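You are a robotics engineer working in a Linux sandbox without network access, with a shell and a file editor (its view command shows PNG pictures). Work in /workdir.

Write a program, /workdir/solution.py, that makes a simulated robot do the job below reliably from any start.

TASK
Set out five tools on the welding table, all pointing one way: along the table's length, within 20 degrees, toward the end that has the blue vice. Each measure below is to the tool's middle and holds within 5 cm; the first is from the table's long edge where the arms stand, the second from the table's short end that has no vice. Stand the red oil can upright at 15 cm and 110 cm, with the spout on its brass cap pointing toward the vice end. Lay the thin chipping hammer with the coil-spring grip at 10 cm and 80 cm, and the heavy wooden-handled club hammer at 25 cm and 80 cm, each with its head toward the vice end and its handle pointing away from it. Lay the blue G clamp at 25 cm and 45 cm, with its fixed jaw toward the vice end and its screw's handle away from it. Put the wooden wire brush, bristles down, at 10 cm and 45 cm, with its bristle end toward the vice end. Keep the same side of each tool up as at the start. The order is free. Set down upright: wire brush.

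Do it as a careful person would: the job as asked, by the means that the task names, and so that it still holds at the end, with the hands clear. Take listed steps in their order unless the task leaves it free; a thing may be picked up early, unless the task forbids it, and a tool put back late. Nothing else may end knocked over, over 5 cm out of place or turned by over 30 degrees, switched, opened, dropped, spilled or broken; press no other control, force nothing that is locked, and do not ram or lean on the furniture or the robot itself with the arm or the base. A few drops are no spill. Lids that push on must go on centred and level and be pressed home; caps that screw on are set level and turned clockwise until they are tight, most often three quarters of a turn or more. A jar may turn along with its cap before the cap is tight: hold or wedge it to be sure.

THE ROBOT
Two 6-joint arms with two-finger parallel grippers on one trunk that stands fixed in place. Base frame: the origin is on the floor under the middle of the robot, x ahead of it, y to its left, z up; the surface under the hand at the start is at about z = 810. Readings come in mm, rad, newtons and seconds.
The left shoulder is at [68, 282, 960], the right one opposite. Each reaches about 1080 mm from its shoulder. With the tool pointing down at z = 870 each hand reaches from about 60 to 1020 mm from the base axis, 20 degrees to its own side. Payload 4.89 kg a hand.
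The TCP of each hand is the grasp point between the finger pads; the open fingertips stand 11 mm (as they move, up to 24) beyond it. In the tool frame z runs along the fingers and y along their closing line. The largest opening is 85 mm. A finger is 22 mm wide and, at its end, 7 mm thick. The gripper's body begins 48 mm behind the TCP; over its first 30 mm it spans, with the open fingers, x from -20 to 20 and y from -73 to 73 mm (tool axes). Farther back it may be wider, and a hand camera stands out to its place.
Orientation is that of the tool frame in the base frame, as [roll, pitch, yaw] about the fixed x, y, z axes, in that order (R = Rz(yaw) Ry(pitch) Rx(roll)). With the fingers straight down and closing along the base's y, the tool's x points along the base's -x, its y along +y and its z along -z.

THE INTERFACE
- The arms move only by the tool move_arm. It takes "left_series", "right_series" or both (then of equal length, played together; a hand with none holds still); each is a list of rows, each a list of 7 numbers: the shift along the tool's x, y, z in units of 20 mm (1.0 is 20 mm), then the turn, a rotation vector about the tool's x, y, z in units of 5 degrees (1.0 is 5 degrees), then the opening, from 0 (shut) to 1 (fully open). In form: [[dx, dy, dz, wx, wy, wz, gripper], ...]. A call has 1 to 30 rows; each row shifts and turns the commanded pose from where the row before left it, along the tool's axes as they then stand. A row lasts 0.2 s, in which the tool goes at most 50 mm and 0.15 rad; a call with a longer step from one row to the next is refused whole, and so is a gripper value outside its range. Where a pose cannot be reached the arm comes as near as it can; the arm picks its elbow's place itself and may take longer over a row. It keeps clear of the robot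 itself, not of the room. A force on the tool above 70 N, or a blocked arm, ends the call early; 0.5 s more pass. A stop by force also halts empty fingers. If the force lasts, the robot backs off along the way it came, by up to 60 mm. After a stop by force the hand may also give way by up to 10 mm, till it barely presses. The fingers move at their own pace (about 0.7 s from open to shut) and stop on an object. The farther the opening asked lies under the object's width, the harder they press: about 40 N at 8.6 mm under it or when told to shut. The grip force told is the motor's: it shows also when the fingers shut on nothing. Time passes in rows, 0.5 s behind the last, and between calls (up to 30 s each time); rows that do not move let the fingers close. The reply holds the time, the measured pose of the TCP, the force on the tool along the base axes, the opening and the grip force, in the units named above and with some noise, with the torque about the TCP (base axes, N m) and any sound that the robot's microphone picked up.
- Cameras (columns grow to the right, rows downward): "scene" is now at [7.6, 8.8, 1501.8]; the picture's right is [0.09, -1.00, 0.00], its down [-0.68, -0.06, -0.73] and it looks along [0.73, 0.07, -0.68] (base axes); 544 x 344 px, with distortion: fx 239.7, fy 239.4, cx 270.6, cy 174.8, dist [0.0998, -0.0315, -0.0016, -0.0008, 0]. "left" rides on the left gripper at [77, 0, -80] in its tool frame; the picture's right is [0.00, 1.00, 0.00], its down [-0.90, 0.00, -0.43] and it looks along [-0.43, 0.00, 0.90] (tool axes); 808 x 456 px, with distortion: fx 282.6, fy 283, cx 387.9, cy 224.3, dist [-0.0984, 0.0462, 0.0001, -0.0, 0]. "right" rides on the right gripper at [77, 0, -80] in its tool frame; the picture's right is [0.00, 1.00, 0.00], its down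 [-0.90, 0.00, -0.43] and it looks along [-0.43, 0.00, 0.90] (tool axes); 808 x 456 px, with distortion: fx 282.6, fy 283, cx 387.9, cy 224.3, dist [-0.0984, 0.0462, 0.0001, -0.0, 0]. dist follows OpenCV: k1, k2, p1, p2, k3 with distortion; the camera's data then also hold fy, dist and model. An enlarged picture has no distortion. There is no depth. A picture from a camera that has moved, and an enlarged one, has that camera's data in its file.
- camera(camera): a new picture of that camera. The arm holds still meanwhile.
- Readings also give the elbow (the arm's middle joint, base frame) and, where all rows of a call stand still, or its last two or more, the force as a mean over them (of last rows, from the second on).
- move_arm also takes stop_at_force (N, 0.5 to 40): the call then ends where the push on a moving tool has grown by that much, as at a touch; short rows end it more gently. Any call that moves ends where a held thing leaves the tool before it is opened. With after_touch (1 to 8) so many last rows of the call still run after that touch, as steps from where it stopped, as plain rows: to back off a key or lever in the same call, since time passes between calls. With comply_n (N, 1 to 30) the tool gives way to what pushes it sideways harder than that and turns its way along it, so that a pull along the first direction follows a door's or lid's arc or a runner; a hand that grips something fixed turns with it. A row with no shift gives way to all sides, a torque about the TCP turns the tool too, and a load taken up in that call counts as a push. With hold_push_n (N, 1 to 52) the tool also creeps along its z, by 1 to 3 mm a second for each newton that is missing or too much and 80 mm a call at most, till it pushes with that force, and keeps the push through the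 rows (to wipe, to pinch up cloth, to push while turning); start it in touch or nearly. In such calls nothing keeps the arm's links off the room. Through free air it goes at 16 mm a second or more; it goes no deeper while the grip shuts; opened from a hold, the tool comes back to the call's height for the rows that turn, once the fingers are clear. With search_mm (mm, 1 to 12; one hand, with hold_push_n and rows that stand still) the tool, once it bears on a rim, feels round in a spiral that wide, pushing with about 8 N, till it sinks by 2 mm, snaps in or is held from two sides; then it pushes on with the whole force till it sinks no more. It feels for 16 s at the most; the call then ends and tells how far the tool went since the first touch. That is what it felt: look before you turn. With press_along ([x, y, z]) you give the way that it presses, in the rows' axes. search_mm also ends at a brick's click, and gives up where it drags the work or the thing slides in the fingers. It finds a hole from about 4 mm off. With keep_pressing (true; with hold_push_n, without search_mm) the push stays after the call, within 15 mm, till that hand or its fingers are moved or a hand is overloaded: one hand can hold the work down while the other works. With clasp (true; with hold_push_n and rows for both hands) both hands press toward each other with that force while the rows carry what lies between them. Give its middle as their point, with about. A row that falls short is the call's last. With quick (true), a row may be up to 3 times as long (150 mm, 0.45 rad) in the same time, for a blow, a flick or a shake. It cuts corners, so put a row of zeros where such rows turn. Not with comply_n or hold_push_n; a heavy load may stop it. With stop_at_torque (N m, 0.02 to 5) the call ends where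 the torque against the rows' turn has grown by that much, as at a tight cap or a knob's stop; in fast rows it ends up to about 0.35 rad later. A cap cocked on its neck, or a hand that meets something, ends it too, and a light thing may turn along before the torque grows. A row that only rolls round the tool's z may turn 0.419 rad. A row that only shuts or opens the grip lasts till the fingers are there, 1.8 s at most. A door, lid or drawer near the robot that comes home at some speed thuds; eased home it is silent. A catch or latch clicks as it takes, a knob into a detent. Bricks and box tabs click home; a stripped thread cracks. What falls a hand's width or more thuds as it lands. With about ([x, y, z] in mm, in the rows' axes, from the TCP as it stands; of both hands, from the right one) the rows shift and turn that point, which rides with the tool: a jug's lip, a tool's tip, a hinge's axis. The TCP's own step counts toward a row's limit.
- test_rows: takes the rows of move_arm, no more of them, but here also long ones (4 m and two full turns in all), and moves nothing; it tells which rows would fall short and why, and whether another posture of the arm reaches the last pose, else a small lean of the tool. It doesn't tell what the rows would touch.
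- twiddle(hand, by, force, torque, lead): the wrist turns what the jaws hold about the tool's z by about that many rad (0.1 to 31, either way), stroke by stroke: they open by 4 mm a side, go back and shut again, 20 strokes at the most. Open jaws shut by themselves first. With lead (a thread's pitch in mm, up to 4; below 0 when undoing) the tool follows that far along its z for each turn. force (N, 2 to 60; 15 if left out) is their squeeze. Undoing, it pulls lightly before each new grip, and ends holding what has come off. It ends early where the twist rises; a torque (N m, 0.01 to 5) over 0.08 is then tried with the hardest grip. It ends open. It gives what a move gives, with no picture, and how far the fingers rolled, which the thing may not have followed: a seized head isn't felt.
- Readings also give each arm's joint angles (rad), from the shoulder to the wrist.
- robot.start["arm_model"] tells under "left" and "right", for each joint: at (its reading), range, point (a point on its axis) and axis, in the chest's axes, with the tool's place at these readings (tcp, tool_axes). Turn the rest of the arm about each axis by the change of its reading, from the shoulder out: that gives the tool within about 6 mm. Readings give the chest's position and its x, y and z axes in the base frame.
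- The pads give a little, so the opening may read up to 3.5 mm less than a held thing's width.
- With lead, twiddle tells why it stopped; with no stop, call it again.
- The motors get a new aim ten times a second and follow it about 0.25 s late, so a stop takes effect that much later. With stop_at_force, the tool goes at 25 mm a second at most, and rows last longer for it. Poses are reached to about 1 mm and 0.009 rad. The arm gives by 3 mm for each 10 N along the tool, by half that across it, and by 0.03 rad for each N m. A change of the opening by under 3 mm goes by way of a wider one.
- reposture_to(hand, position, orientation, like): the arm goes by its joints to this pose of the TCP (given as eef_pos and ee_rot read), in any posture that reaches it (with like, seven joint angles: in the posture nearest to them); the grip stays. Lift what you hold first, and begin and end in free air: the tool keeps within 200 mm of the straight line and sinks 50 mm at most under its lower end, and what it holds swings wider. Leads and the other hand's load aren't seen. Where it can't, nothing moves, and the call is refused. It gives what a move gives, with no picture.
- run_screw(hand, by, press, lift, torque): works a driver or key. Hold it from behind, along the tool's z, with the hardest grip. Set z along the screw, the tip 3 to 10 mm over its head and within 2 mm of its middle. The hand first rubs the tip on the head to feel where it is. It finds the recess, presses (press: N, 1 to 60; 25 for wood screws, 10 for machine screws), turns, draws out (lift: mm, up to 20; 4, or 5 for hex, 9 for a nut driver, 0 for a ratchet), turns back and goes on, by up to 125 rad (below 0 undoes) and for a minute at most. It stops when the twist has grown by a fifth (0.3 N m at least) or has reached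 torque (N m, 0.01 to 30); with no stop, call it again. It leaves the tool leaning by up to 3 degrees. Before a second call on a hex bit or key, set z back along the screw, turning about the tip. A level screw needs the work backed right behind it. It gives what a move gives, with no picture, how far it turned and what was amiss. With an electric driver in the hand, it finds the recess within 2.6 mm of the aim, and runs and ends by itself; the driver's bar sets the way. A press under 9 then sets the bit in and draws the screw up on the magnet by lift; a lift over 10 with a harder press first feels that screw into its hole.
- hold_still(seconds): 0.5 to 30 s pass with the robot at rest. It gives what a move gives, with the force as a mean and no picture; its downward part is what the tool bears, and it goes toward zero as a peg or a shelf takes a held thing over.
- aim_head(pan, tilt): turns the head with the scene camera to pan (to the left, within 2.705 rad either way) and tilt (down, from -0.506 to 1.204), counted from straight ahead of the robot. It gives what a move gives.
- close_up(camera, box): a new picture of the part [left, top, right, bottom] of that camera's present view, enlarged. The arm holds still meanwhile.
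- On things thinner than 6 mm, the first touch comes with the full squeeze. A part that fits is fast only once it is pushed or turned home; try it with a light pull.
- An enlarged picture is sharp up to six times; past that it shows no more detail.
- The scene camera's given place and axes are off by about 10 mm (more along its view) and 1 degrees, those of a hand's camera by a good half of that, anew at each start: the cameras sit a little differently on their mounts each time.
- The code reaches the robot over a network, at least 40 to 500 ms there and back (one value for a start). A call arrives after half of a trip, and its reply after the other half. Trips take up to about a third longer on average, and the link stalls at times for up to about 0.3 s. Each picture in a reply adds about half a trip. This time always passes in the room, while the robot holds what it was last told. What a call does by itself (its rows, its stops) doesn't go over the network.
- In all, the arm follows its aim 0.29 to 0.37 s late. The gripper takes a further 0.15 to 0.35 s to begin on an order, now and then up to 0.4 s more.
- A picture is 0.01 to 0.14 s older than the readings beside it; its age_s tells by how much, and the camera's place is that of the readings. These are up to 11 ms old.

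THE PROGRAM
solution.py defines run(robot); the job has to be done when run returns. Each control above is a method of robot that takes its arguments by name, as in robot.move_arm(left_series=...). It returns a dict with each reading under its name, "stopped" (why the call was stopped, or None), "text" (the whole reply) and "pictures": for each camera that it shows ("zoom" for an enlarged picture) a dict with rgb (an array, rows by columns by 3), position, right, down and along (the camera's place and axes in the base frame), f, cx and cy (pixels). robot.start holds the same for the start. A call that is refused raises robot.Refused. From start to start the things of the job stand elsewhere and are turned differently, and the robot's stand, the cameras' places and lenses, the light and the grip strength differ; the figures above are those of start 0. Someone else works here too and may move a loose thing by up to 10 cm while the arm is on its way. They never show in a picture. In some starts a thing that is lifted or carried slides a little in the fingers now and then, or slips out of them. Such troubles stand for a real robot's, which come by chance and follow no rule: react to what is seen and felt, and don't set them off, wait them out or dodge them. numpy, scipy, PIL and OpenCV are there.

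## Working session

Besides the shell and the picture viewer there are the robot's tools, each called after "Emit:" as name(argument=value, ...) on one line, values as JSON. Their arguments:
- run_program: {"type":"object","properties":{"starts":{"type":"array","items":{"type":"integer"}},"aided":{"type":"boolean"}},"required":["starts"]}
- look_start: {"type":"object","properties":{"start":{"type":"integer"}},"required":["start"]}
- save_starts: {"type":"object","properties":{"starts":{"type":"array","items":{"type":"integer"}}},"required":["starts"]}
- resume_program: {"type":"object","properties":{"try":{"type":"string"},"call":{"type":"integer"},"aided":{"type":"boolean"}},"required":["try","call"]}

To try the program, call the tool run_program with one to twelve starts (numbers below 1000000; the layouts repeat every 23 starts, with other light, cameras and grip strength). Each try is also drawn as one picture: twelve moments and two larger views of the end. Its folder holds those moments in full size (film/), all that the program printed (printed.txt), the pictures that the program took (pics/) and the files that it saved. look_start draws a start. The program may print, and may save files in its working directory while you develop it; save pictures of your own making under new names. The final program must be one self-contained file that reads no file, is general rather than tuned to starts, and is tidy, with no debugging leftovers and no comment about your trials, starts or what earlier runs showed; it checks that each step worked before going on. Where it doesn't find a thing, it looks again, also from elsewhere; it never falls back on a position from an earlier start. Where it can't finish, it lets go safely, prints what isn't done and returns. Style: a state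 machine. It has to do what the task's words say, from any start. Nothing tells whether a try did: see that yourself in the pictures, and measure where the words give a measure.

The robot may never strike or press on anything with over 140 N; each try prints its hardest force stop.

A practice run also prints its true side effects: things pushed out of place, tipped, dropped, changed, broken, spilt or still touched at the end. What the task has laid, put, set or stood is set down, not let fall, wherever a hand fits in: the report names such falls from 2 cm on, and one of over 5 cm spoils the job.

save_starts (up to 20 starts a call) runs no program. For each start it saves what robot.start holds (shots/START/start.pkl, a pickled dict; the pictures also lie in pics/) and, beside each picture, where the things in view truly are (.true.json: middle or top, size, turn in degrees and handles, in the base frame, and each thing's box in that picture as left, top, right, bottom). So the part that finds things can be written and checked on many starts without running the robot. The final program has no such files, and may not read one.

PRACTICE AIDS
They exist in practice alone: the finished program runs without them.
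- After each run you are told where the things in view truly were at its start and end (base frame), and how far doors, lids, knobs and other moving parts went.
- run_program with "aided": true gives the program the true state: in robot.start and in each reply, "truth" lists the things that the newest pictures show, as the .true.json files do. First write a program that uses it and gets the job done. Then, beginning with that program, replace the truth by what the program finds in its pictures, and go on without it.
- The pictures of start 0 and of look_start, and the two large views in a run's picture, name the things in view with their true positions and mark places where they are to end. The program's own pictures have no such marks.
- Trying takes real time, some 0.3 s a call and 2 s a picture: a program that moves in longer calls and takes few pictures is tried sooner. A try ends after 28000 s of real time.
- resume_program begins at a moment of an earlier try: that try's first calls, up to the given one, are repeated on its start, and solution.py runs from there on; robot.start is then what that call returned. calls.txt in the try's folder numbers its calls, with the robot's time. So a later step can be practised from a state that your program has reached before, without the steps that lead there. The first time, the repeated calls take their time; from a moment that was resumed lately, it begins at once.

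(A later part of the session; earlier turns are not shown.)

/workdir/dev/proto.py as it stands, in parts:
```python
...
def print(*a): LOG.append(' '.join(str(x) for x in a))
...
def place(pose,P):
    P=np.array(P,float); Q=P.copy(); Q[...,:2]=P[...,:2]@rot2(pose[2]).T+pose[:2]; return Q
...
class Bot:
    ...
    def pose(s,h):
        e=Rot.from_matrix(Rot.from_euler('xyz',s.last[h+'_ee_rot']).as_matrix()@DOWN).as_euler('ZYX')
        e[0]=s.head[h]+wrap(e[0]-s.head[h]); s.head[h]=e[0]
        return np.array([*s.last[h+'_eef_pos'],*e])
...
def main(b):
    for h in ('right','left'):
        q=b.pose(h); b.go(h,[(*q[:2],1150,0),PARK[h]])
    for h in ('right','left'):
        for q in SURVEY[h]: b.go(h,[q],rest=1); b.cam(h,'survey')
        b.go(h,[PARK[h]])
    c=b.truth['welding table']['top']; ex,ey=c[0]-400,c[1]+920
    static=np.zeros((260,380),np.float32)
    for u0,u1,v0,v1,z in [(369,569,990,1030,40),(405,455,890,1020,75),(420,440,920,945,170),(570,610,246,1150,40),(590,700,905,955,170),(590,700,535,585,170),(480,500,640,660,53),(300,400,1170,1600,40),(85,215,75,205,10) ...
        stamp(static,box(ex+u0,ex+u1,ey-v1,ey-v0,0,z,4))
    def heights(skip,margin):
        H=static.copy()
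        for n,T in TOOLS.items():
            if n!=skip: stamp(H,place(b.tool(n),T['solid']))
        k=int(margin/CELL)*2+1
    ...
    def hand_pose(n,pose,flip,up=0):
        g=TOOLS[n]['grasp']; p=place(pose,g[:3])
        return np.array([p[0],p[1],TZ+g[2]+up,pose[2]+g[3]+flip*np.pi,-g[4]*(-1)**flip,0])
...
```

```bash
cd /workdir; grep -A30 "^wire brush" runs/005_start8/log.txt | cut -c1-150 | head -32; echo; grep -A12 "^wire brush" runs/005_start9/log.txt | cut -c1-150| head -14; echo; grep -A40 -m1 "^g clamp" runs/005_start6/log.txt | grep -E "gripped|lifted|carried|set|from" | cut -c1-150; python3 - <<'E'
import glob,re
# slides during carries that ended well
for f in sorted(glob.glob('runs/005*/log.txt')):
    g=None
    for l in open(f):
        if ' from ' in l: n=l.split(' from ')[0]
        m=re.search(r'(gripped|set) t.*rel \[(.*?)\] (-?\d+) tilt (\d+)',l)
        if m:
            v=[float(x) for x in m[2].split()]
            if m[1]=='gripped': g=v
            elif max(abs(a-b) for a,b in zip(g,v))>2.5 or int(m[4])>2: print(f[5:17],n,g,v,m[3],'tilt',m[4])
E
```

```text
wire brush from [791. 347.] 85 to [480. 220.] left 0 lift 52.0 t 202.8
    shut 29.6 38.8
     gripped t 220.5 tcp [793. 384. 850.] rel [-37.  -1. -20.] 0 tilt 0 open 29.6 Fz 0.7 [791.0, 347.0, 830.0]
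     lifted t 222.4 tcp [795. 382. 903.] rel [-26. -15. -61.] 2 tilt 5 open 23.3 Fz 0.8 [808.0, 355.0, 842.0]
  !! LOST wire brush None
    stopped stopped in row 1 (left hand): the held thing left the tool; the commanded pose is now the measured one
     lost t 223.6 tcp [795. 382. 903.] rel [-27. -16. -73.] 3 tilt 0 open 0.1 Fz 0.6 [809.0, 354.0, 830.0]
     opened t 225.7 tcp [795. 382. 903.] rel [-27. -16. -73.] 3 tilt 0 open 60.2 Fz -0.1 [809.0, 354.0, 830.0]
wire brush from [809. 354.] 88 to [480. 220.] left 0 lift 52.0 t 227.2
    shut 30.0 38.7
     gripped t 242.0 tcp [810. 388. 854.] rel [-34.  -0. -24.] 0 tilt 0 open 30.0 Fz -0.5 [809.0, 354.0, 830.0]
     lifted t 244.0 tcp [810. 389. 904.] rel [-34.  -0. -24.] 0 tilt 0 open 30.0 Fz -1.0 [809.0, 355.0, 880.0]
    stopped stopped in row 8 (left hand): the held thing left the tool; the commanded pose is now the measured one
     carried t 246.4 tcp [761. 355. 904.] rel [ 21. -32. -74.] 28 tilt 0 open 0.0 Fz 0.2 [799.0, 356.0, 830.0]
  !! LOST wire brush stopped in row 8 (left hand): the held thing left the tool; the commanded pose is now the measured one
     lost t 248.3 tcp [761. 355. 904.] rel [ 21. -32. -74.] 28 tilt 0 open 0.0 Fz -0.1 [799.0, 356.0, 830.0]
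     opened t 250.3 tcp [761. 355. 904.] rel [ 21. -32. -74.] 28 tilt 0 open 59.7 Fz 0.4 [799.0, 356.0, 830.0]
wire brush from [799. 356.] 86 to [480. 220.] left 0 lift 52.0 t 251.8
    shut 30.0 38.9
     gripped t 266.6 tcp [799. 390. 853.] rel [-34.   0. -23.] 0 tilt 0 open 30.0 Fz -0.3 [797.0, 356.0, 830.0]
     lifted t 268.5 tcp [802. 392. 904.] rel [-34.  -0. -23.] 0 tilt 0 open 30.0 Fz -0.8 [800.0, 358.0, 881.0]
     carried t 277.6 tcp [478. 185. 904.] rel [-34.  -0. -28.] 0 tilt 0 open 30.0 Fz -1.7 [478.0, 219.0, 876.0]
     set t 282.2 tcp [481. 185. 859.] rel [-34.   0. -29.] 0 tilt 0 open 30.0 Fz 1.1 [481.0, 219.0, 830.0]
END {'oil can': ([0.0, 0.0], 0, 0), 'chipping hammer': ([2.0, -1.0], 0, 1), 'club hammer': ([-1.0, 0.0], 1, 0), 'g clamp': ([-1.0, -2.0], 0, 0), 'wire

wire brush from [853. 253.] 85 to [430. 220.] left 0 lift 52.0 t 188.0
   touch in descent [ 8.58800000e+02  2.88800000e+02  8.62300000e+02  1.48559265e+00
  3.00000000e-03 -1.05926536e-02]
wire brush from [853. 253.] 85 to [430. 220.] left 0 lift 52.0 t 202.2
    shut 29.6 20.2
     gripped t 213.5 tcp [855. 289. 852.] rel [-36.   0. -22.] 0 tilt 0 open 29.6 Fz 0.6 [851.0, 253.0, 830.0]
     lifted t 215.2 tcp [854. 289. 904.] rel [-36.   0. -22.] 0 tilt 0 open 29.6 Fz -2.4 [851.0, 253.0, 882.0]
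     carried t 223.4 tcp [430. 186. 902.] rel [-36.  -0. -21.] 0 tilt 0 open 29.6 Fz -0.8 [430.0, 222.0, 881.0]
     set t 227.5 tcp [430. 184. 852.] rel [-35.   0. -22.] 0 tilt 0 open 29.6 Fz 0.3 [430.0, 219.0, 830.0]
END {'oil can': ([1.0, 1.0], 1, 0), 'chipping hammer': ([3.0, -1.0], 0, 1), 'club hammer': ([0.0, 3.0], 0, 0), 'g clamp': ([1.0, -2.0], 0, 0), 'wire b

g clamp from [600. 460.] -185 to [580. 320.] left 1 lift 25.0 t 120.7
g clamp from [553. 484.] -184 to [580. 320.] left 1 lift 25.0 t 128.4
     gripped t 138.1 tcp [542. 447. 836.] rel [  9.  39. -13.] 180 tilt 0 open 21.6 Fz -0.8 [553.0, 485.0, 823.0]
     lifted t 139.2 tcp [544. 445. 862.] rel [  8.  39. -13.] -180 tilt 0 open 21.6 Fz -5.5 [555.0, 483.0, 849.0]
     carried t 141.6 tcp [551. 354. 862.] rel [  9.  55. -38.] 157 tilt 0 open 0.0 Fz -0.2 [542.0, 409.0, 823.0]
g clamp from [542. 409.] -184 to [580. 320.] left 1 lift 25.0 t 145.8
     gripped t 155.3 tcp [534. 370. 836.] rel [  6.  39. -14.] -180 tilt 0 open 21.5 Fz -0.1 [542.0, 408.0, 823.0]
     lifted t 156.4 tcp [531. 372. 861.] rel [  5.  38. -13.] 180 tilt 0 open 21.5 Fz -4.8 [539.0, 410.0, 848.0]
     carried t 159.9 tcp [594. 327. 862.] rel [ 26.  59. -39.] 154 tilt 0 open 0.0 Fz -0.5 [552.0, 376.0, 823.0]
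g clamp from [552. 376.] -142 to [580. 320.] left 1 lift 25.0 t 163.9
     gripped t 173.6 tcp [566. 341. 839.] rel [ 10.  39. -16.] -180 tilt 0 open 22.1 Fz 0.3 [551.0, 378.0, 823.0]
     lifted t 174.8 tcp [568. 340. 862.] rel [ 14.  30. -38.] 179 tilt 4 open 21.1 Fz -0.3 [561.0, 373.0, 824.0]
     carried t 175.9 tcp [562. 322. 861.] rel [ 29.  42. -38.] 179 tilt 0 open 0.3 Fz -1.3 [559.0, 373.0, 823.0]
g clamp from [559. 373.] -143 to [580. 320.] left 1 lift 25.0 t 179.8
     gripped t 189.9 tcp [576. 340. 835.] rel [  6.  39. -12.] -180 tilt 0 open 21.8 Fz 1.4 [558.0, 375.0, 823.0]
     lifted t 191.0 tcp [577. 338. 862.] rel [  7.  38. -11.] 180 tilt 1 open 21.8 Fz -4.4 [559.0, 373.0, 851.0]
     carried t 194.1 tcp [617. 311. 862.] rel [  7.  39. -11.] -180 tilt 1 open 21.8 Fz -3.7 [578.0, 318.0, 851.0]
     set t 197.2 tcp [618. 312. 835.] rel [  7.  38. -11.] 180 tilt 0 open 21.8 Fz -4.9 [580.0, 318.0, 824.0]
wire brush from [820. 414.] -105 to [430. 320.] left 1 lift 52.0 t 202.9
     gripped t 211.9 tcp [812. 380. 854.] rel [ 35.   0. -24.] 180 tilt 0 open 30.0 Fz -0.7 [821.0, 414.0, 830.0]
     lifted t 213.4 tcp [810. 381. 902.] rel [ 34.  -0. -24.] 180 tilt 0 open 30.0 Fz -0.4 [819.0, 414.0, 878.0]
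     carried t 217.5 tcp [431. 286. 902.] rel [ 35.  -0. -24.] -180 tilt 0 open 30.0 Fz -0.1 [431.0, 321.0, 878.0]
     set t 220.8 tcp [430. 284. 854.] rel [ 34.  -1. -24.] -180 tilt 0 open 30.0 Fz -0.1 [431.0, 318.0, 830.0]
005_start10/ club hammer [-74.0, 1.0, -6.0] [-59.0, -0.0, 36.0] 0 tilt 31
005_start12/ club hammer [-75.0, 0.0, -9.0] [-66.0, 2.0, 19.0] -1 tilt 21
005_start13/ oil can [-29.0, 0.0, -26.0] [-23.0, 1.0, -27.0] -1 tilt 1
005_start13/ club hammer [-76.0, -1.0, -6.0] [-64.0, 0.0, 28.0] 0 tilt 26
005_start13/ g clamp [7.0, 38.0, -16.0] [7.0, 38.0, -23.0] 180 tilt 10
005_start16/ club hammer [-75.0, 0.0, -7.0] [-68.0, -1.0, 23.0] 0 tilt 21
005_start16/ g clamp [-7.0, -38.0, -13.0] [-7.0, -38.0, -16.0] 0 tilt 4
005_start2/l club hammer [-74.0, -0.0, -9.0] [-66.0, -0.0, 22.0] 0 tilt 22
005_start4/l club hammer [-73.0, -1.0, -8.0] [-55.0, 0.0, 38.0] 0 tilt 35
005_start5/l wire brush [34.0, 0.0, -21.0] [34.0, 0.0, -24.0] 180 tilt 0
005_start6/l chipping hammer [-8.0, 3.0, -17.0] [-7.0, 3.0, -20.0] 0 tilt 1
005_start6/l club hammer [-75.0, 0.0, -9.0] [-66.0, -0.0, 25.0] 0 tilt 24
005_start7/l club hammer [-75.0, 0.0, -7.0] [-61.0, 0.0, 33.0] 0 tilt 30
005_start8/l wire brush [-34.0, 0.0, -23.0] [-34.0, 0.0, -29.0] 0 tilt 0
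005_start9/l club hammer [77.0, -1.0, -8.0] [70.0, 0.0, 17.0] -180 tilt 18
```

```bash
cd /workdir; cat > dev/data.py <<'E'
import pickle,glob,cv2,numpy as np
def load(d):
    L=pickle.load(open(d+'/pics.pkl','rb'))
    for e in L: e['pic']['rgb']=cv2.imdecode(e['pic']['rgb'],1)
    return L
RUNS=sorted(glob.glob('/workdir/runs/00[45]_*'),key=lambda d:int(d.split('start')[1]))
def mosaic(ims,cols,path,size=None):
    if size: ims=[cv2.resize(i,size,interpolation=cv2.INTER_AREA) for i in ims]
    ims=list(ims)
    while len(ims)%cols: ims.append(np.zeros_like(ims[0]))
    cv2.imwrite(path,np.vstack([np.hstack(ims[i:i+cols]) for i in range(0,len(ims),cols)]))
E
python3 - <<'E'
import sys; sys.path.insert(0,'dev')
from data import *
ims=[]
for k,d in enumerate(RUNS[:12]):
    L=load(d); e=L[[1,3,8,11][k%4]]
    ims.append(e['pic']['rgb'][...,::-1])
mosaic(ims,3,'dev/m0.png',(606,342))
E
```

```text
(no output)
```

View /workdir/dev/m0.png

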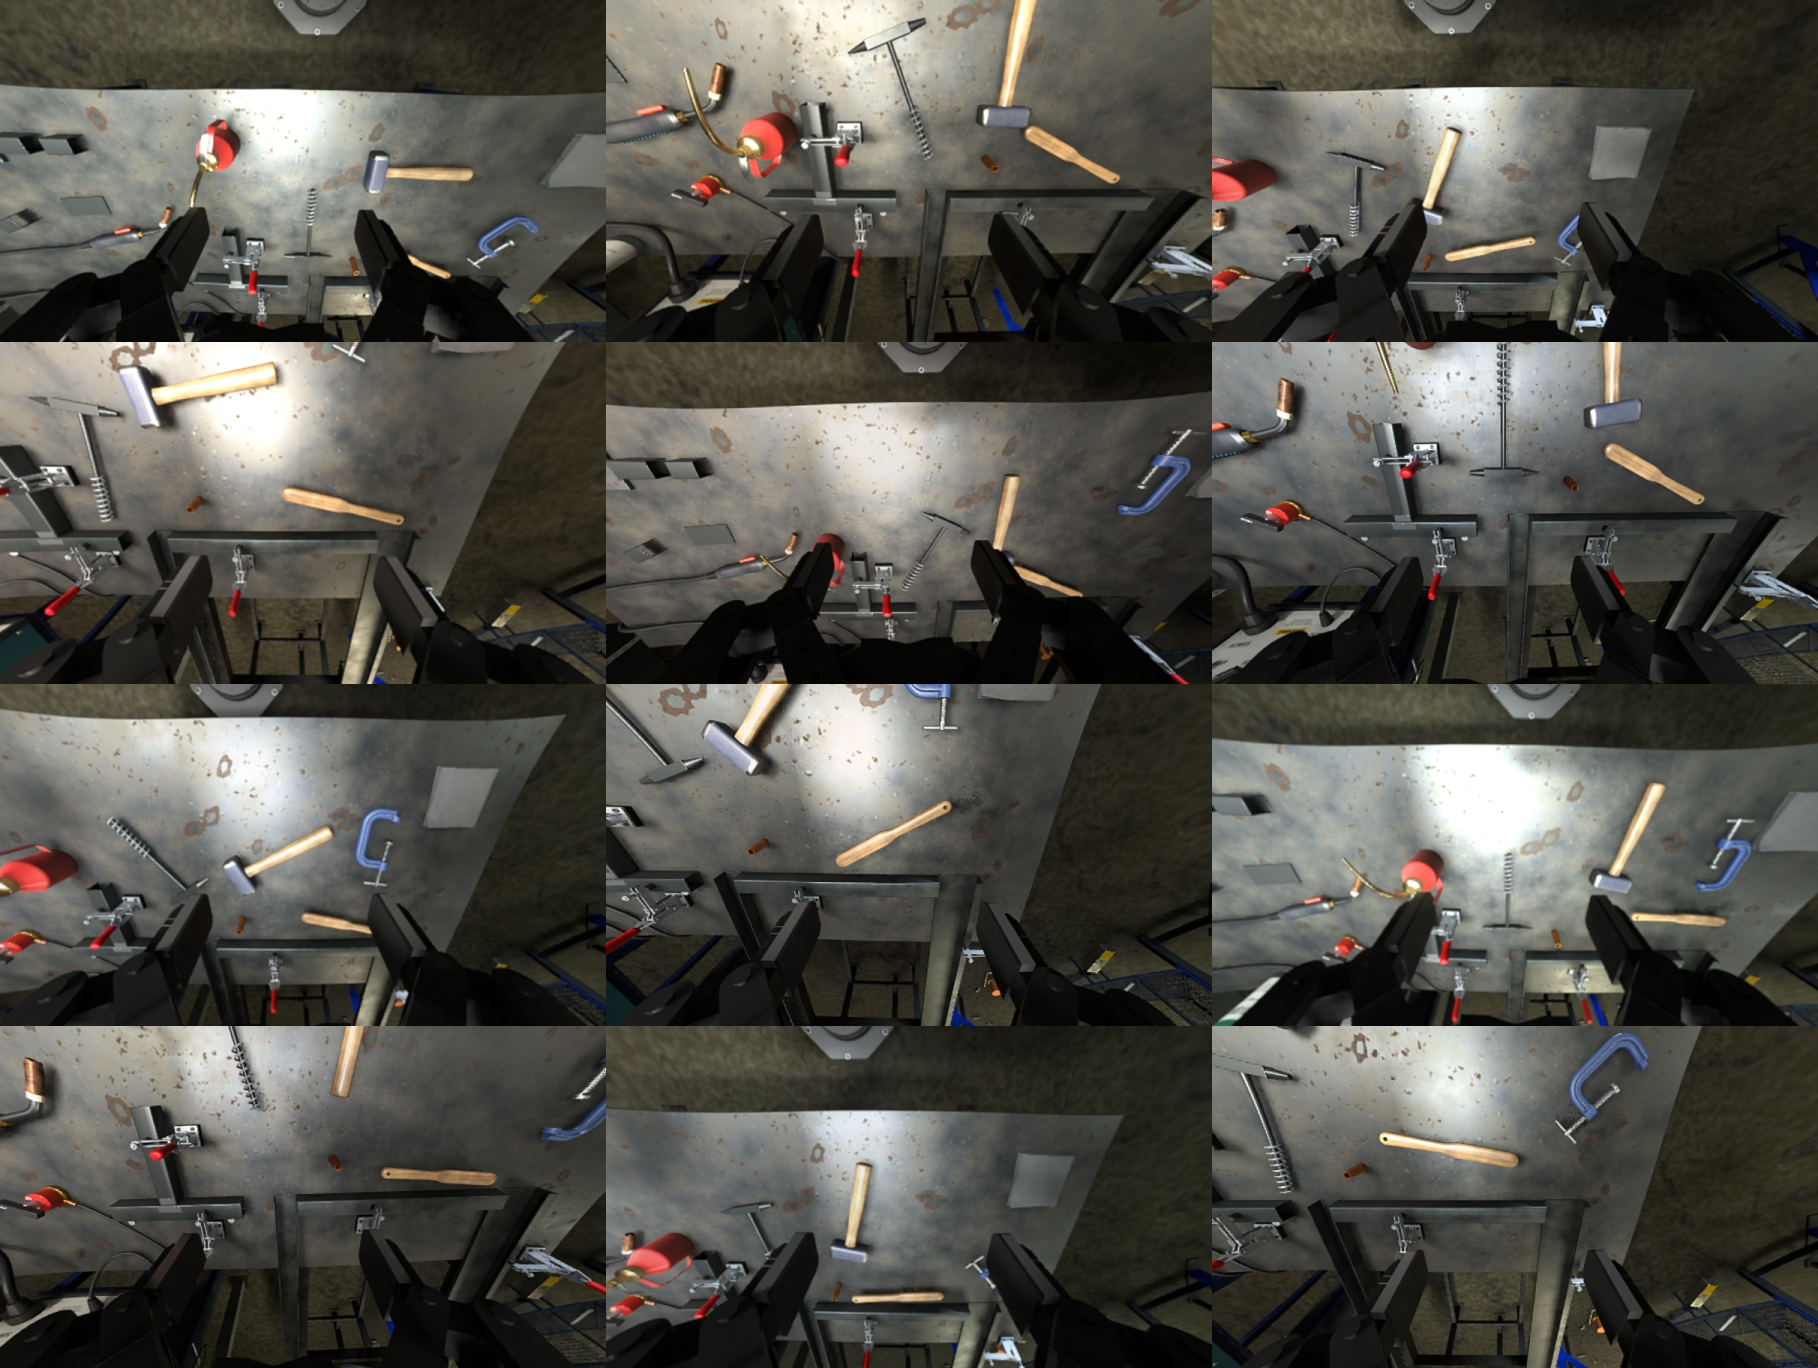

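```bash
cd /workdir; mkdir -p src; cat > src/a_base.py <<'E'
import itertools
from dataclasses import dataclass

import cv2
import numpy as np
from scipy.optimize import least_squares
from scipy.spatial.transform import Rotation

rad = np.radians
TABLE_Z = 810.0
FINGERS_DOWN = np.diag([-1.0, 1.0, -1.0])


# ---------------------------------------------------------------- geometry
# Lengths are in mm. A place on the table is (x, y, direction) in the base frame.
# A hand pose is (x, y, z, heading, pitch, roll), the angles counted from "fingers down".

def wrap(angle):
    return (angle + np.pi) % (2 * np.pi) - np.pi


def put(place, points):
    """Carries points from a thing's own frame to the base frame; further columns stay."""
    points = np.array(points, float)
    c, s = np.cos(place[2]), np.sin(place[2])
    points[..., :2] = points[..., :2] @ np.array([[c, s], [-s, c]]) + place[:2]
    return points


def tool_axes(pose):
    return Rotation.from_euler("ZYX", pose[3:]).as_matrix() @ FINGERS_DOWN


def fingertip_reach(opening):
    """How far the fingertips stand beyond the TCP."""
    return np.interp(opening, [0, 21, 39, 59, 85], [24, 24, 22.7, 19, 11])


class Grid:
    """A raster over the table: rows run along the base's x, columns along its y."""

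    def __init__(self, x_range, y_range, cell):
        self.origin = np.array([x_range[0], y_range[0]], float)
        self.cell = cell
        self.shape = (int(np.ptp(x_range) / cell) + 1, int(np.ptp(y_range) / cell) + 1)

    def index(self, points):
        cells = np.rint((np.asarray(points)[..., :2] - self.origin) / self.cell).astype(int)
        return cells[..., 0].clip(0, self.shape[0] - 1), cells[..., 1].clip(0, self.shape[1] - 1)

    def point(self, row, column):
        return self.origin + self.cell * np.stack([row, column], -1)


E
cat > src/c_view.py <<'E'
# ---------------------------------------------------------------- pictures

class View:
    """A hand camera's picture. Points are given as (x, y, height over the table)."""

    def __init__(self, picture, hand_pose, opening, mount_error):
        self.rgb = np.ascontiguousarray(picture["rgb"])
        self.size = np.array(self.rgb.shape[1::-1])
        self.matrix = np.array([[picture["f"], 0, picture["cx"]],
                                [0, picture.get("fy", picture["f"]), picture["cy"]], [0, 0, 1]])
        self.distortion = np.array(picture.get("dist", np.zeros(5)), float)
        self.given_eye = np.array(picture["position"]) - (0, 0, TABLE_Z)
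        self.given_axes = np.column_stack([picture[k] for k in ("right", "down", "along")])
        self.hand_pose, self.opening = hand_pose, opening
        self.correct(mount_error)

    def camera(self, mount_error):
        """The camera's place and axes, given how far it sits off on its mount."""
        return (self.given_eye + self.given_axes @ mount_error[:3],
                self.given_axes @ Rotation.from_rotvec(mount_error[3:]).as_matrix())

    def correct(self, mount_error):
        self.eye, self.axes = self.camera(mount_error)
        self.open_view = self.mask_without_gripper()

    def project(self, points):
        seen = (np.asarray(points) - self.eye) @ self.axes
        depth = np.maximum(seen[..., 2], 1.0)
        x, y = (seen[..., 0] / depth).clip(-4, 4), (seen[..., 1] / depth).clip(-4, 4)
        k1, k2, p1, p2, k3 = self.distortion
        r2 = x * x + y * y
        gain = 1 + r2 * (k1 + r2 * (k2 + r2 * k3))
        bent = np.stack([x * gain + 2 * p1 * x * y + p2 * (r2 + 2 * x * x),
                         y * gain + 2 * p2 * x * y + p1 * (r2 + 2 * y * y)], -1)
        return (bent * self.matrix.diagonal()[:2] + self.matrix[:2, 2]).clip(-5000, 5000)

    def mask_without_gripper(self):
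        half, tip = self.opening / 2, fingertip_reach(self.opening)
        finger = [(x, y, z) for x in (-13, 13) for y in (half - 2, half + 13) for z in (tip + 2, -30)]
        links = [(x, y, z) for x in (-20, 20)
                 for y, z in ((half - 3, tip - 40), (half + 28, tip - 40), (76, -62), (5, -62))]
        body = [(x, y, z) for x in (-24, 24) for y in (-45, 45) for z in (-46, -62)]
        axes, tcp = tool_axes(self.hand_pose), self.hand_pose[:3] - (0, 0, TABLE_Z)
        mask = np.ones(self.rgb.shape[:2], np.uint8)
        for part, side in itertools.product((finger, links, body), (1, -1)):
            corners = self.project(tcp + (np.array(part) * (1, side, 1)) @ axes.T)
            cv2.fillConvexPoly(mask, cv2.convexHull(corners.astype(np.int32)), 0)
        return mask

    def from_above(self, image, grid, height=0.0):
        """The image redrawn on a level plane, and where on that plane it shows anything."""
        to_plane = np.array([[0, grid.cell, grid.origin[0]], [grid.cell, 0, grid.origin[1]], [0, 0, height]])
        to_plane[:, 2] -= self.eye
        maps = cv2.initUndistortRectifyMap(self.matrix, self.distortion, np.linalg.inv(self.axes.T @ to_plane),
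                                           np.eye(3), grid.shape[::-1], cv2.CV_32FC1)
        return (cv2.remap(image, *maps, cv2.INTER_LINEAR, borderMode=cv2.BORDER_REPLICATE),
                cv2.remap(self.open_view, *maps, cv2.INTER_NEAREST) > 0)

    def log_grey(self):
        return np.log(cv2.cvtColor(self.rgb, cv2.COLOR_RGB2GRAY).astype(np.float32) + 15)


def blur(image, sigma):
    return cv2.GaussianBlur(image, (0, 0), sigma)


def shrink(mask, cells):
    return cv2.erode(mask.astype(np.uint8), np.ones((2 * cells + 1,) * 2, np.uint8), borderValue=0) > 0


def peak_offset(before, at, after):
    """Where a parabola through three neighbouring values peaks, from the middle one."""
    return 0.5 * (before - after) / np.minimum(before - 2 * at + after, -1e-9)


def calibrate(views):
    """The camera's error on its mount (shift, turn), from table marks seen in several views.

    Returns None where too few marks agree on it."""
    grid, patch, search = Grid((250, 1100), (-750, 850), 1.5), 9, 15
    plans = []
    for view in views:
        grey, shown = view.from_above(view.log_grey(), grid)
        plans.append((blur(grey, 0.8) - blur(grey, 4), shrink(shown, patch + search)))
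    pairs = []
    for i, j in itertools.combinations(range(len(views)), 2):
        (first, shown_first), (second, shown_second) = plans[i], plans[j]
        marks = cv2.goodFeaturesToTrack(first.clip(-0.1, 0.1), 120, 0.02, 14,
                                        mask=(shown_first & shown_second).astype(np.uint8))
        found = []
        for c, r in ([] if marks is None else marks[:, 0].astype(int)):
            wide = patch + search
            fit = cv2.matchTemplate(second[r - wide:r + wide + 1, c - wide:c + wide + 1],
                                    first[r - patch:r + patch + 1, c - patch:c + patch + 1], cv2.TM_CCOEFF_NORMED)
            a, b = np.unravel_index(fit.argmax(), fit.shape)
            if fit[a, b] > 0.7 and 0 < a < 2 * search and 0 < b < 2 * search:
                found.append((r, c, r + a - search + peak_offset(*fit[a - 1:a + 2, b]),
                              c + b - search + peak_offset(*fit[a, b - 1:b + 2])))
        if found:
            rays = [(np.column_stack([grid.point(*cells), np.zeros(len(found))]) - view.eye) @ view.axes
                    for view, cells in zip((views[i], views[j]), np.transpose(found).reshape(2, 2, -1))]
            pairs.append((i, j, *rays))
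    if len(pairs) < len(views):
        return None

    def gaps(mount_error):
        cameras = [view.camera(mount_error) for view in views]

        def on_table(k, rays):
            eye, axes = cameras[k]
            rays = rays @ axes.T
            return eye[:2] - rays[:, :2] * eye[2] / rays[:, 2:]
        return np.vstack([on_table(i, a) - on_table(j, b) for i, j, a, b in pairs])

    spread = np.array([6, 6, 6, 0.012, 0.012, 0.012])
    error = np.zeros(6)
    for scale in (5.0, 2.0, 0.7):
        error = least_squares(lambda e: np.append(gaps(e), e / spread), error,
                              x_scale=spread, loss="cauchy", f_scale=scale).x
    agreeing = np.linalg.norm(gaps(error), axis=1) < 2
    return error if agreeing.sum() > 100 else None


E
cat > dev/vis.py <<'E'
import glob,sys,pickle,os,time
sys.path.insert(0,'/workdir/dev')
from data import *
for f in sorted(glob.glob('/workdir/src/*.py')): exec(compile(open(f).read(),f,'exec'))
def tplace(e,n):
    t=e['truth'][n]; return np.array([*t['centre'][:2],wrap(rad(t['yaw']+(180 if n=='oil can' else 0)))])
def mounts(d,L):
    f=d+'/mounts.pkl'
    if not os.path.exists(f):
        M={h:calibrate([View(e['pic'],e['pose'],e['opening'],np.zeros(6)) for e in L if e['tag']=='survey' and e['hand']==h]) for h in ('left','right')}
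        pickle.dump(M,open(f,'wb'))
    return pickle.load(open(f,'rb'))
def loadv(d):
    L=load(d); M=mounts(d,L)
    for e in L: e['view']=View(e['pic'],e['pose'],e['opening'],M[e['hand']])
    return L
E
cat > dev/t_cal.py <<'E'
exec(open('/workdir/dev/vis.py').read())
np.set_printoptions(precision=2,suppress=True,linewidth=200)
ims=[]
for d in RUNS:
    L=load(d); t=time.time(); M=mounts(d,L); dt=time.time()-t
    out=[]
    for h in M:
        V=[View(e['pic'],e['pose'],e['opening'],np.zeros(6)) for e in L if e['tag']=='survey' and e['hand']==h]
        m2=calibrate([V[k] for k in (0,2,4,6)])
        out+=[h,M[h][:3],np.degrees(M[h][3:]), None if m2 is None else (m2-M[h])[:3]]
    print(d[-7:],round(dt,1),*out)
L=loadv(RUNS[7])
for e in [L[3],L[10]]+[e for e in L if e['tag'].startswith(('low','down'))][:7]:
    v=e['view']; im=v.rgb[...,::-1].copy(); im=(255*(im/255.)**.6).astype(np.uint8)
    cs,_=cv2.findContours(v.open_view,cv2.RETR_LIST,cv2.CHAIN_APPROX_SIMPLE); cv2.drawContours(im,cs,-1,(0,255,0),1); ims.append(im)
mosaic(ims,3,'dev/m0.png',(606,342))
E
python3 dev/t_cal.py
```

```text
_start0 1.9 left [5.83 7.94 0.59] [-0.32  0.15 -0.71] [-1.25  0.01 -0.16] right [ 4.89  1.58 -4.23] [ 0.01  0.09 -0.94] [-0.64  0.04 -0.17]
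_start1 1.6 left [2.71 6.23 8.14] [ 0.    0.54 -0.01] [-0.25 -0.08  0.09] right [-4.9   1.31 11.44] [-0.36  0.49 -0.17] [ 0.05 -0.09  0.03]
_start2 1.7 left [1.02 4.87 0.22] [-0.18  0.15  0.31] [-1.22 -0.61  0.16] right [ 1.    1.46 -3.86] [0.28 0.29 0.68] [ 0.98 -0.13  0.15]
_start3 1.3 left [0.93 0.89 8.77] [-0.03 -0.49 -0.17] [-0.94 -0.02  0.13] right [ 3.82 -0.84  1.52] [0.46 0.42 0.02] [-0.05 -0.41 -0.53]
_start4 1.5 left [3.58 2.39 0.69] [-0.08  0.08 -0.39] [ 0.02  0.11 -0.01] right [ -1.03   3.84 -12.2 ] [-0.62 -0.29  0.74] [0.68 0.09 0.01]
_start5 1.9 left [-1.67  3.03 -0.4 ] [-0.17  0.36 -0.31] [-0.27 -0.24  0.21] right [ 3.68 -0.58 -1.8 ] [0.02 0.65 0.3 ] [ 0.41  0.1  -0.12]
_start6 1.4 left [-0.14  1.72  4.28] [0.35 0.65 0.03] [-0.18  0.15 -0.3 ] right [-1.53  2.21 -2.72] [ 0.09 -0.13 -0.05] [ 0.56 -0.15  0.21]
_start7 1.4 left [ 0.35 -2.39  4.61] [-0.01 -0.6  -0.41] [-0.43 -0.29  0.17] right [ 5.24 -0.4  -3.36] [ 0.3   0.3  -0.56] [ 0.75 -0.2   0.92]
_start8 1.2 left [4.95 0.49 6.5 ] [ 0.28  0.25 -0.23] [-1.09 -0.22 -0.13] right [-2.94  2.51  0.29] [ 0.31 -0.41 -0.96] [ 0.29 -0.35 -0.14]
_start9 1.5 left [ 0.27  1.88 -0.94] [-0.26  0.86  0.04] [-0.27 -0.46  0.15] right [6.43 4.12 3.37] [-0.13  0.17  1.32] [ 0.58 -0.04 -0.49]
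start10 1.3 left [-1.26  5.62 13.  ] [ 0.39 -0.07 -0.44] [-0.34 -0.39  0.27] right [-5.85 -0.86 -4.03] [-0.3  -0.56  0.01] [ 0.52 -0.38 -0.29]
start12 1.3 left [-1.64 -5.04  4.46] [0.06 0.18 0.04] [ 0.32  0.07 -0.13] right [ 1.98 -1.49 -1.65] [ 0.05  0.63 -0.26] [ 0.04  0.21 -0.13]
start13 1.3 left [-2.98 -1.77  3.63] [-0.14 -0.    0.03] [0.02 0.25 0.47] right [2.67 1.93 2.07] [ 0.34  0.18 -0.08] [ 0.19 -0.29 -0.14]
start16 1.5 left [-0.56 -1.26  2.09] [-0.17  0.22  0.34] [ 0.   -0.43  0.02] right [ 5.35 -2.11 -3.29] [0.01 0.6  0.95] [ 0.08  0.19 -0.11]
```

View /workdir/dev/m0.png

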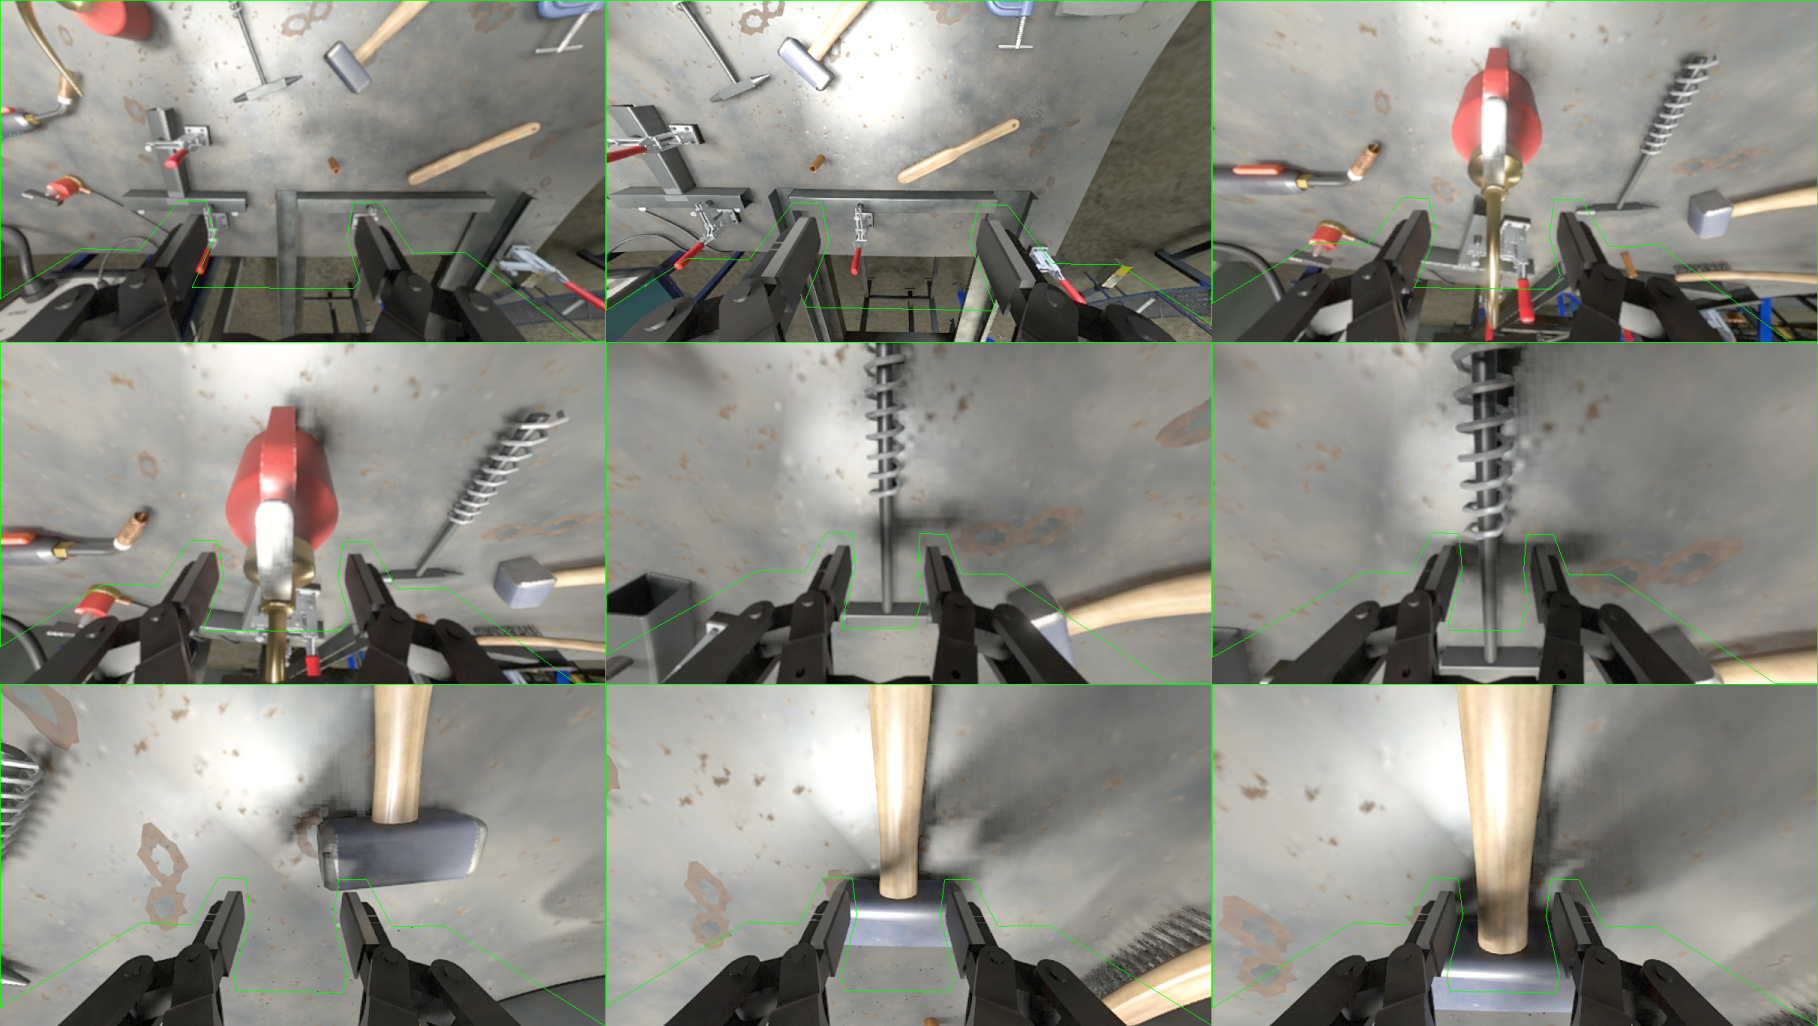

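```bash
cd /workdir; python3 - <<'E'
s=open('src/c_view.py').read()
s=s.replace("((half - 3, tip - 40), (half + 28, tip - 40), (76, -62), (5, -62))]","((half, tip - 46), (half + 26, tip - 46), (72, -66), (14, -66))]")
s=s.replace("for x in (-24, 24) for y in (-45, 45) for z in (-46, -62)]","for x in (-20, 20) for y in (-45, 45) for z in (-55, -66)]")
s=s.replace("for y in (half - 2, half + 13) for z in (tip + 2, -30)]","for y in (half - 1.5, half + 12) for z in (tip + 1, -35)]")
open('src/c_view.py','w').write(s)
E
cat > dev/t_meas.py <<'E'
exec(open('/workdir/dev/vis.py').read())
def rect(v,pl,ur,vr,z,s=3,side=False):
    u=np.arange(ur[0],ur[1],1/s); w=np.arange(vr[1],vr[0],-1/s); U,V=np.meshgrid(u,w)
    P=put(pl,np.stack([U,0*U,V],-1) if side else np.stack([U,V,0*U+z],-1))
    q=v.project(P).astype(np.float32)
    return cv2.remap(v.rgb[...,::-1],q[...,0],q[...,1],cv2.INTER_LINEAR).astype(float),cv2.remap(v.open_view,q[...,0],q[...,1],cv2.INTER_NEAREST).astype(float)
def grid(im,ur,vr,s=3):
    im=im.astype(np.uint8).copy(); ov=im.copy()
    for a in range(int(np.ceil(ur[0]/10))*10,ur[1],10):
        x=int((a-ur[0])*s); cv2.line(ov,(x,0),(x,im.shape[0]),(0,255,0) if a%20==0 else (0,120,0),1)
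    for a in range(int(np.ceil(vr[0]/10))*10,vr[1],10):
        y=int((vr[1]-a)*s); cv2.line(ov,(0,y),(im.shape[1],y),(0,255,0) if a%20==0 else (0,120,0),1)
    im=cv2.addWeighted(im,.75,ov,.25,0)
    for a in range(int(np.ceil(ur[0]/20))*20,ur[1],20): cv2.putText(im,str(a),(int((a-ur[0])*s)+1,12),0,.4,(0,255,255))
    for a in range(int(np.ceil(vr[0]/20))*20,vr[1],20): cv2.putText(im,str(a),(2,int((vr[1]-a)*s)-1),0,.4,(0,255,255))
    return im
S={'club hammer':((-145,145),(-60,60),20),'wire brush':((-145,145),(-30,30),33),'chipping hammer':((-145,145),(-80,80),11),'g clamp':((-145,145),(-60,60),13),'oil can':((-145,145),(-20,200),0)}
A={n:[0,1e-6] for n in S}
for d in RUNS:
    for e in loadv(d):
        v=e['view']
        for n,(ur,vr,z) in S.items():
            if e['held'] or n not in e['truth']: continue
            pl=tplace(e,n); dv=v.eye-[*pl[:2],0]
            if n=='oil can':
                loc=put([0,0,-pl[2]],dv)
                if abs(loc[1])<dv[2]*.7 or np.linalg.norm(dv)>650: continue
            elif np.hypot(*dv[:2])>.3*dv[2] or dv[2]<250: continue
            im,m=rect(v,pl,ur,vr,z,side=n=='oil can'); A[n][0]+=im*m[...,None]; A[n][1]+=m[...,None]
I={n:grid(A[n][0]/A[n][1],*S[n][:2]) for n in S}
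a=np.vstack([I['club hammer'],I['wire brush'],I['chipping hammer']]); b=np.vstack([I['g clamp'],I['oil can']])
cv2.imwrite('dev/m0.png',np.hstack([a,b]))
E
python3 dev/t_meas.py
```

```text
(no output)
```

View /workdir/dev/m0.png

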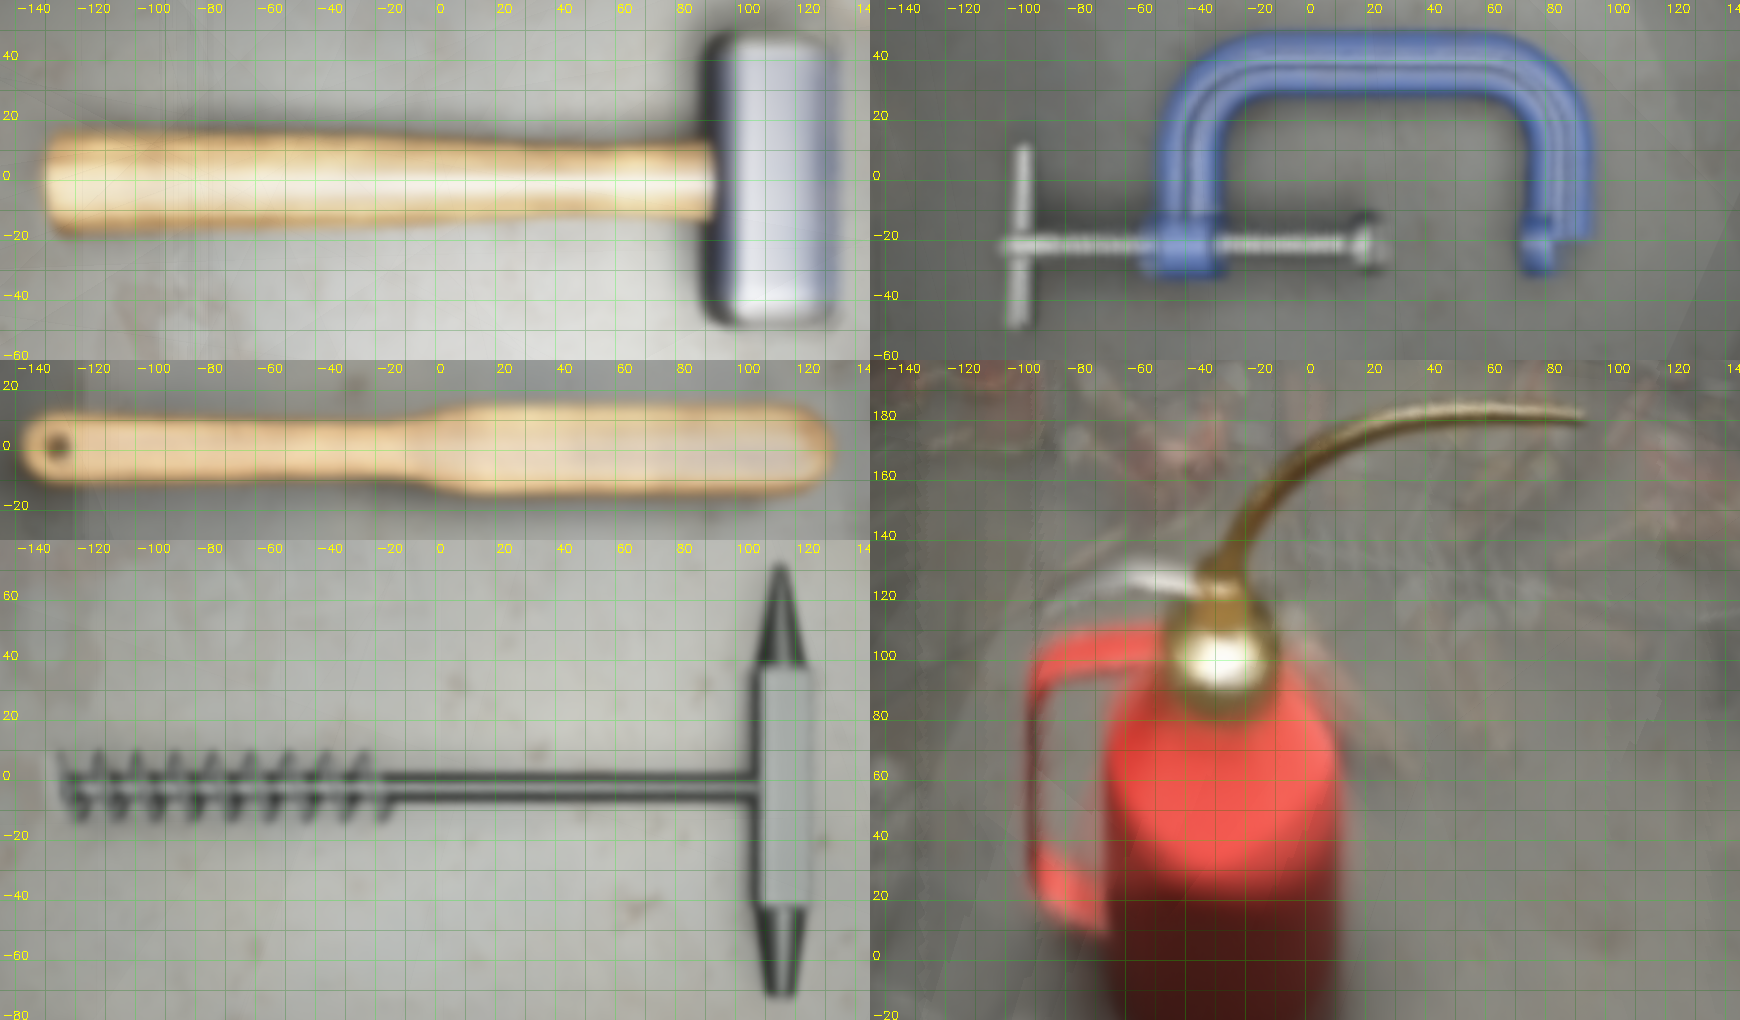

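```bash
cd /workdir; cat > dev/t_col.py <<'E'
exec(open('/workdir/dev/vis.py').read())
rng=np.random.default_rng(0)
def U(a,b,n=150): return rng.uniform(a,b,n)
def pts(k):
    if k=='wood1': return 'club hammer',np.stack([U(-125,70),U(-10,10),U(26,27)],1)
    if k=='wood2': return 'wire brush',np.stack([U(-115,120),U(-8,8),U(37,38)],1)
    if k=='head': return 'club hammer',np.stack([U(95,125),U(-38,38),U(38,39)],1)
    if k=='blue': return 'g clamp',np.stack([U(-10,55),U(31,46),U(18,19)],1)
    if k=='red': return 'oil can',np.stack([U(-45,-10),U(-25,25),U(10,40)],1)
    if k=='brass':
        x=U(-20,60); return 'oil can',np.stack([x,U(-2,2),np.interp(x,[-27,-20,-5,15,40,65],[133,148,165,177,182,182.5])],1)
C={k:[] for k in ['wood1','wood2','head','blue','red','brass','table']}
for d in RUNS:
    for e in loadv(d):
        if e['held']: continue
        v=e['view']; lg=np.log(blur(v.rgb.astype(np.float32),.7)+12)
        ch=np.stack([lg[...,0]-lg[...,1],lg[...,2]-lg[...,1],lg.mean(2)],-1)
        m=v.open_view>0; br=m&(ch[...,2]>np.median(ch[m][:,2]))&(v.rgb.max(2)<240)
        wb=np.median(ch[br],0); ch=ch-wb
        c=e['truth']['welding table']['top']
        for k in C:
            if k=='table': P=np.stack([U(c[0]-390,c[0]-80,600),U(c[1]-100,c[1]+900,600),U(0,0,600)],1)
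            else:
                n,P=pts(k); P=put(tplace(e,n),P)
            q=np.rint(v.project(P)).astype(int); ok=(q>=0).all(1)&(q<v.size).all(1); q=q[ok]; q=q[v.open_view[q[:,1],q[:,0]]>0]
            C[k].append(ch[q[:,1],q[:,0]])
ims=[]
for k in C:
    X=np.vstack(C[k]); print(k,len(X),np.round(np.percentile(X,[5,25,50,75,95],axis=0).T,2).tolist())
    H,_,_=np.histogram2d(X[:,1],X[:,0],bins=[100,100],range=[[-1,1],[-.5,1.5]])
    im=cv2.applyColorMap((255*np.log1p(H)/np.log1p(H.max())).astype(np.uint8)[::-1],cv2.COLORMAP_INFERNO); im=cv2.resize(im,(400,400),interpolation=0)
    for t in range(0,400,50): cv2.line(im,(t,0),(t,400),(60,60,60)); cv2.line(im,(0,t),(400,t),(60,60,60))
    cv2.line(im,(100,0),(100,400),(0,160,0)); cv2.line(im,(0,200),(400,200),(0,160,0)); cv2.putText(im,k,(200,20),0,.7,(255,255,255)); ims.append(im)
mosaic(ims,4,'dev/m0.png')
E
python3 dev/t_col.py
```

```text
wood1 41030 [[-0.02, 0.02, 0.09, 0.15, 0.18], [-0.26, -0.22, -0.17, -0.09, 0.02], [0.05, 0.35, 0.5, 0.64, 0.8]]
wood2 50978 [[0.04, 0.16, 0.19, 0.21, 0.23], [-0.32, -0.28, -0.26, -0.22, -0.09], [-0.1, 0.17, 0.32, 0.5, 0.7]]
head 47917 [[-0.07, -0.05, -0.03, -0.02, -0.0], [0.06, 0.12, 0.15, 0.18, 0.21], [-0.21, -0.0, 0.18, 0.42, 0.65]]
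blue 42678 [[-0.23, -0.18, -0.14, -0.11, -0.06], [0.18, 0.28, 0.33, 0.38, 0.45], [-0.52, -0.2, 0.03, 0.24, 0.48]]
red 33763 [[0.01, 0.48, 0.77, 0.95, 1.08], [-0.38, -0.08, -0.05, -0.02, 0.04], [-1.25, -0.96, -0.48, -0.08, 0.56]]
brass 22167 [[0.03, 0.08, 0.13, 0.16, 0.23], [-0.45, -0.38, -0.32, -0.18, -0.06], [-0.95, -0.64, -0.32, 0.1, 0.48]]
table 145689 [[-0.03, -0.01, -0.0, 0.01, 0.09], [-0.08, -0.02, -0.0, 0.02, 0.04], [-0.68, -0.35, -0.08, 0.22, 0.58]]
```

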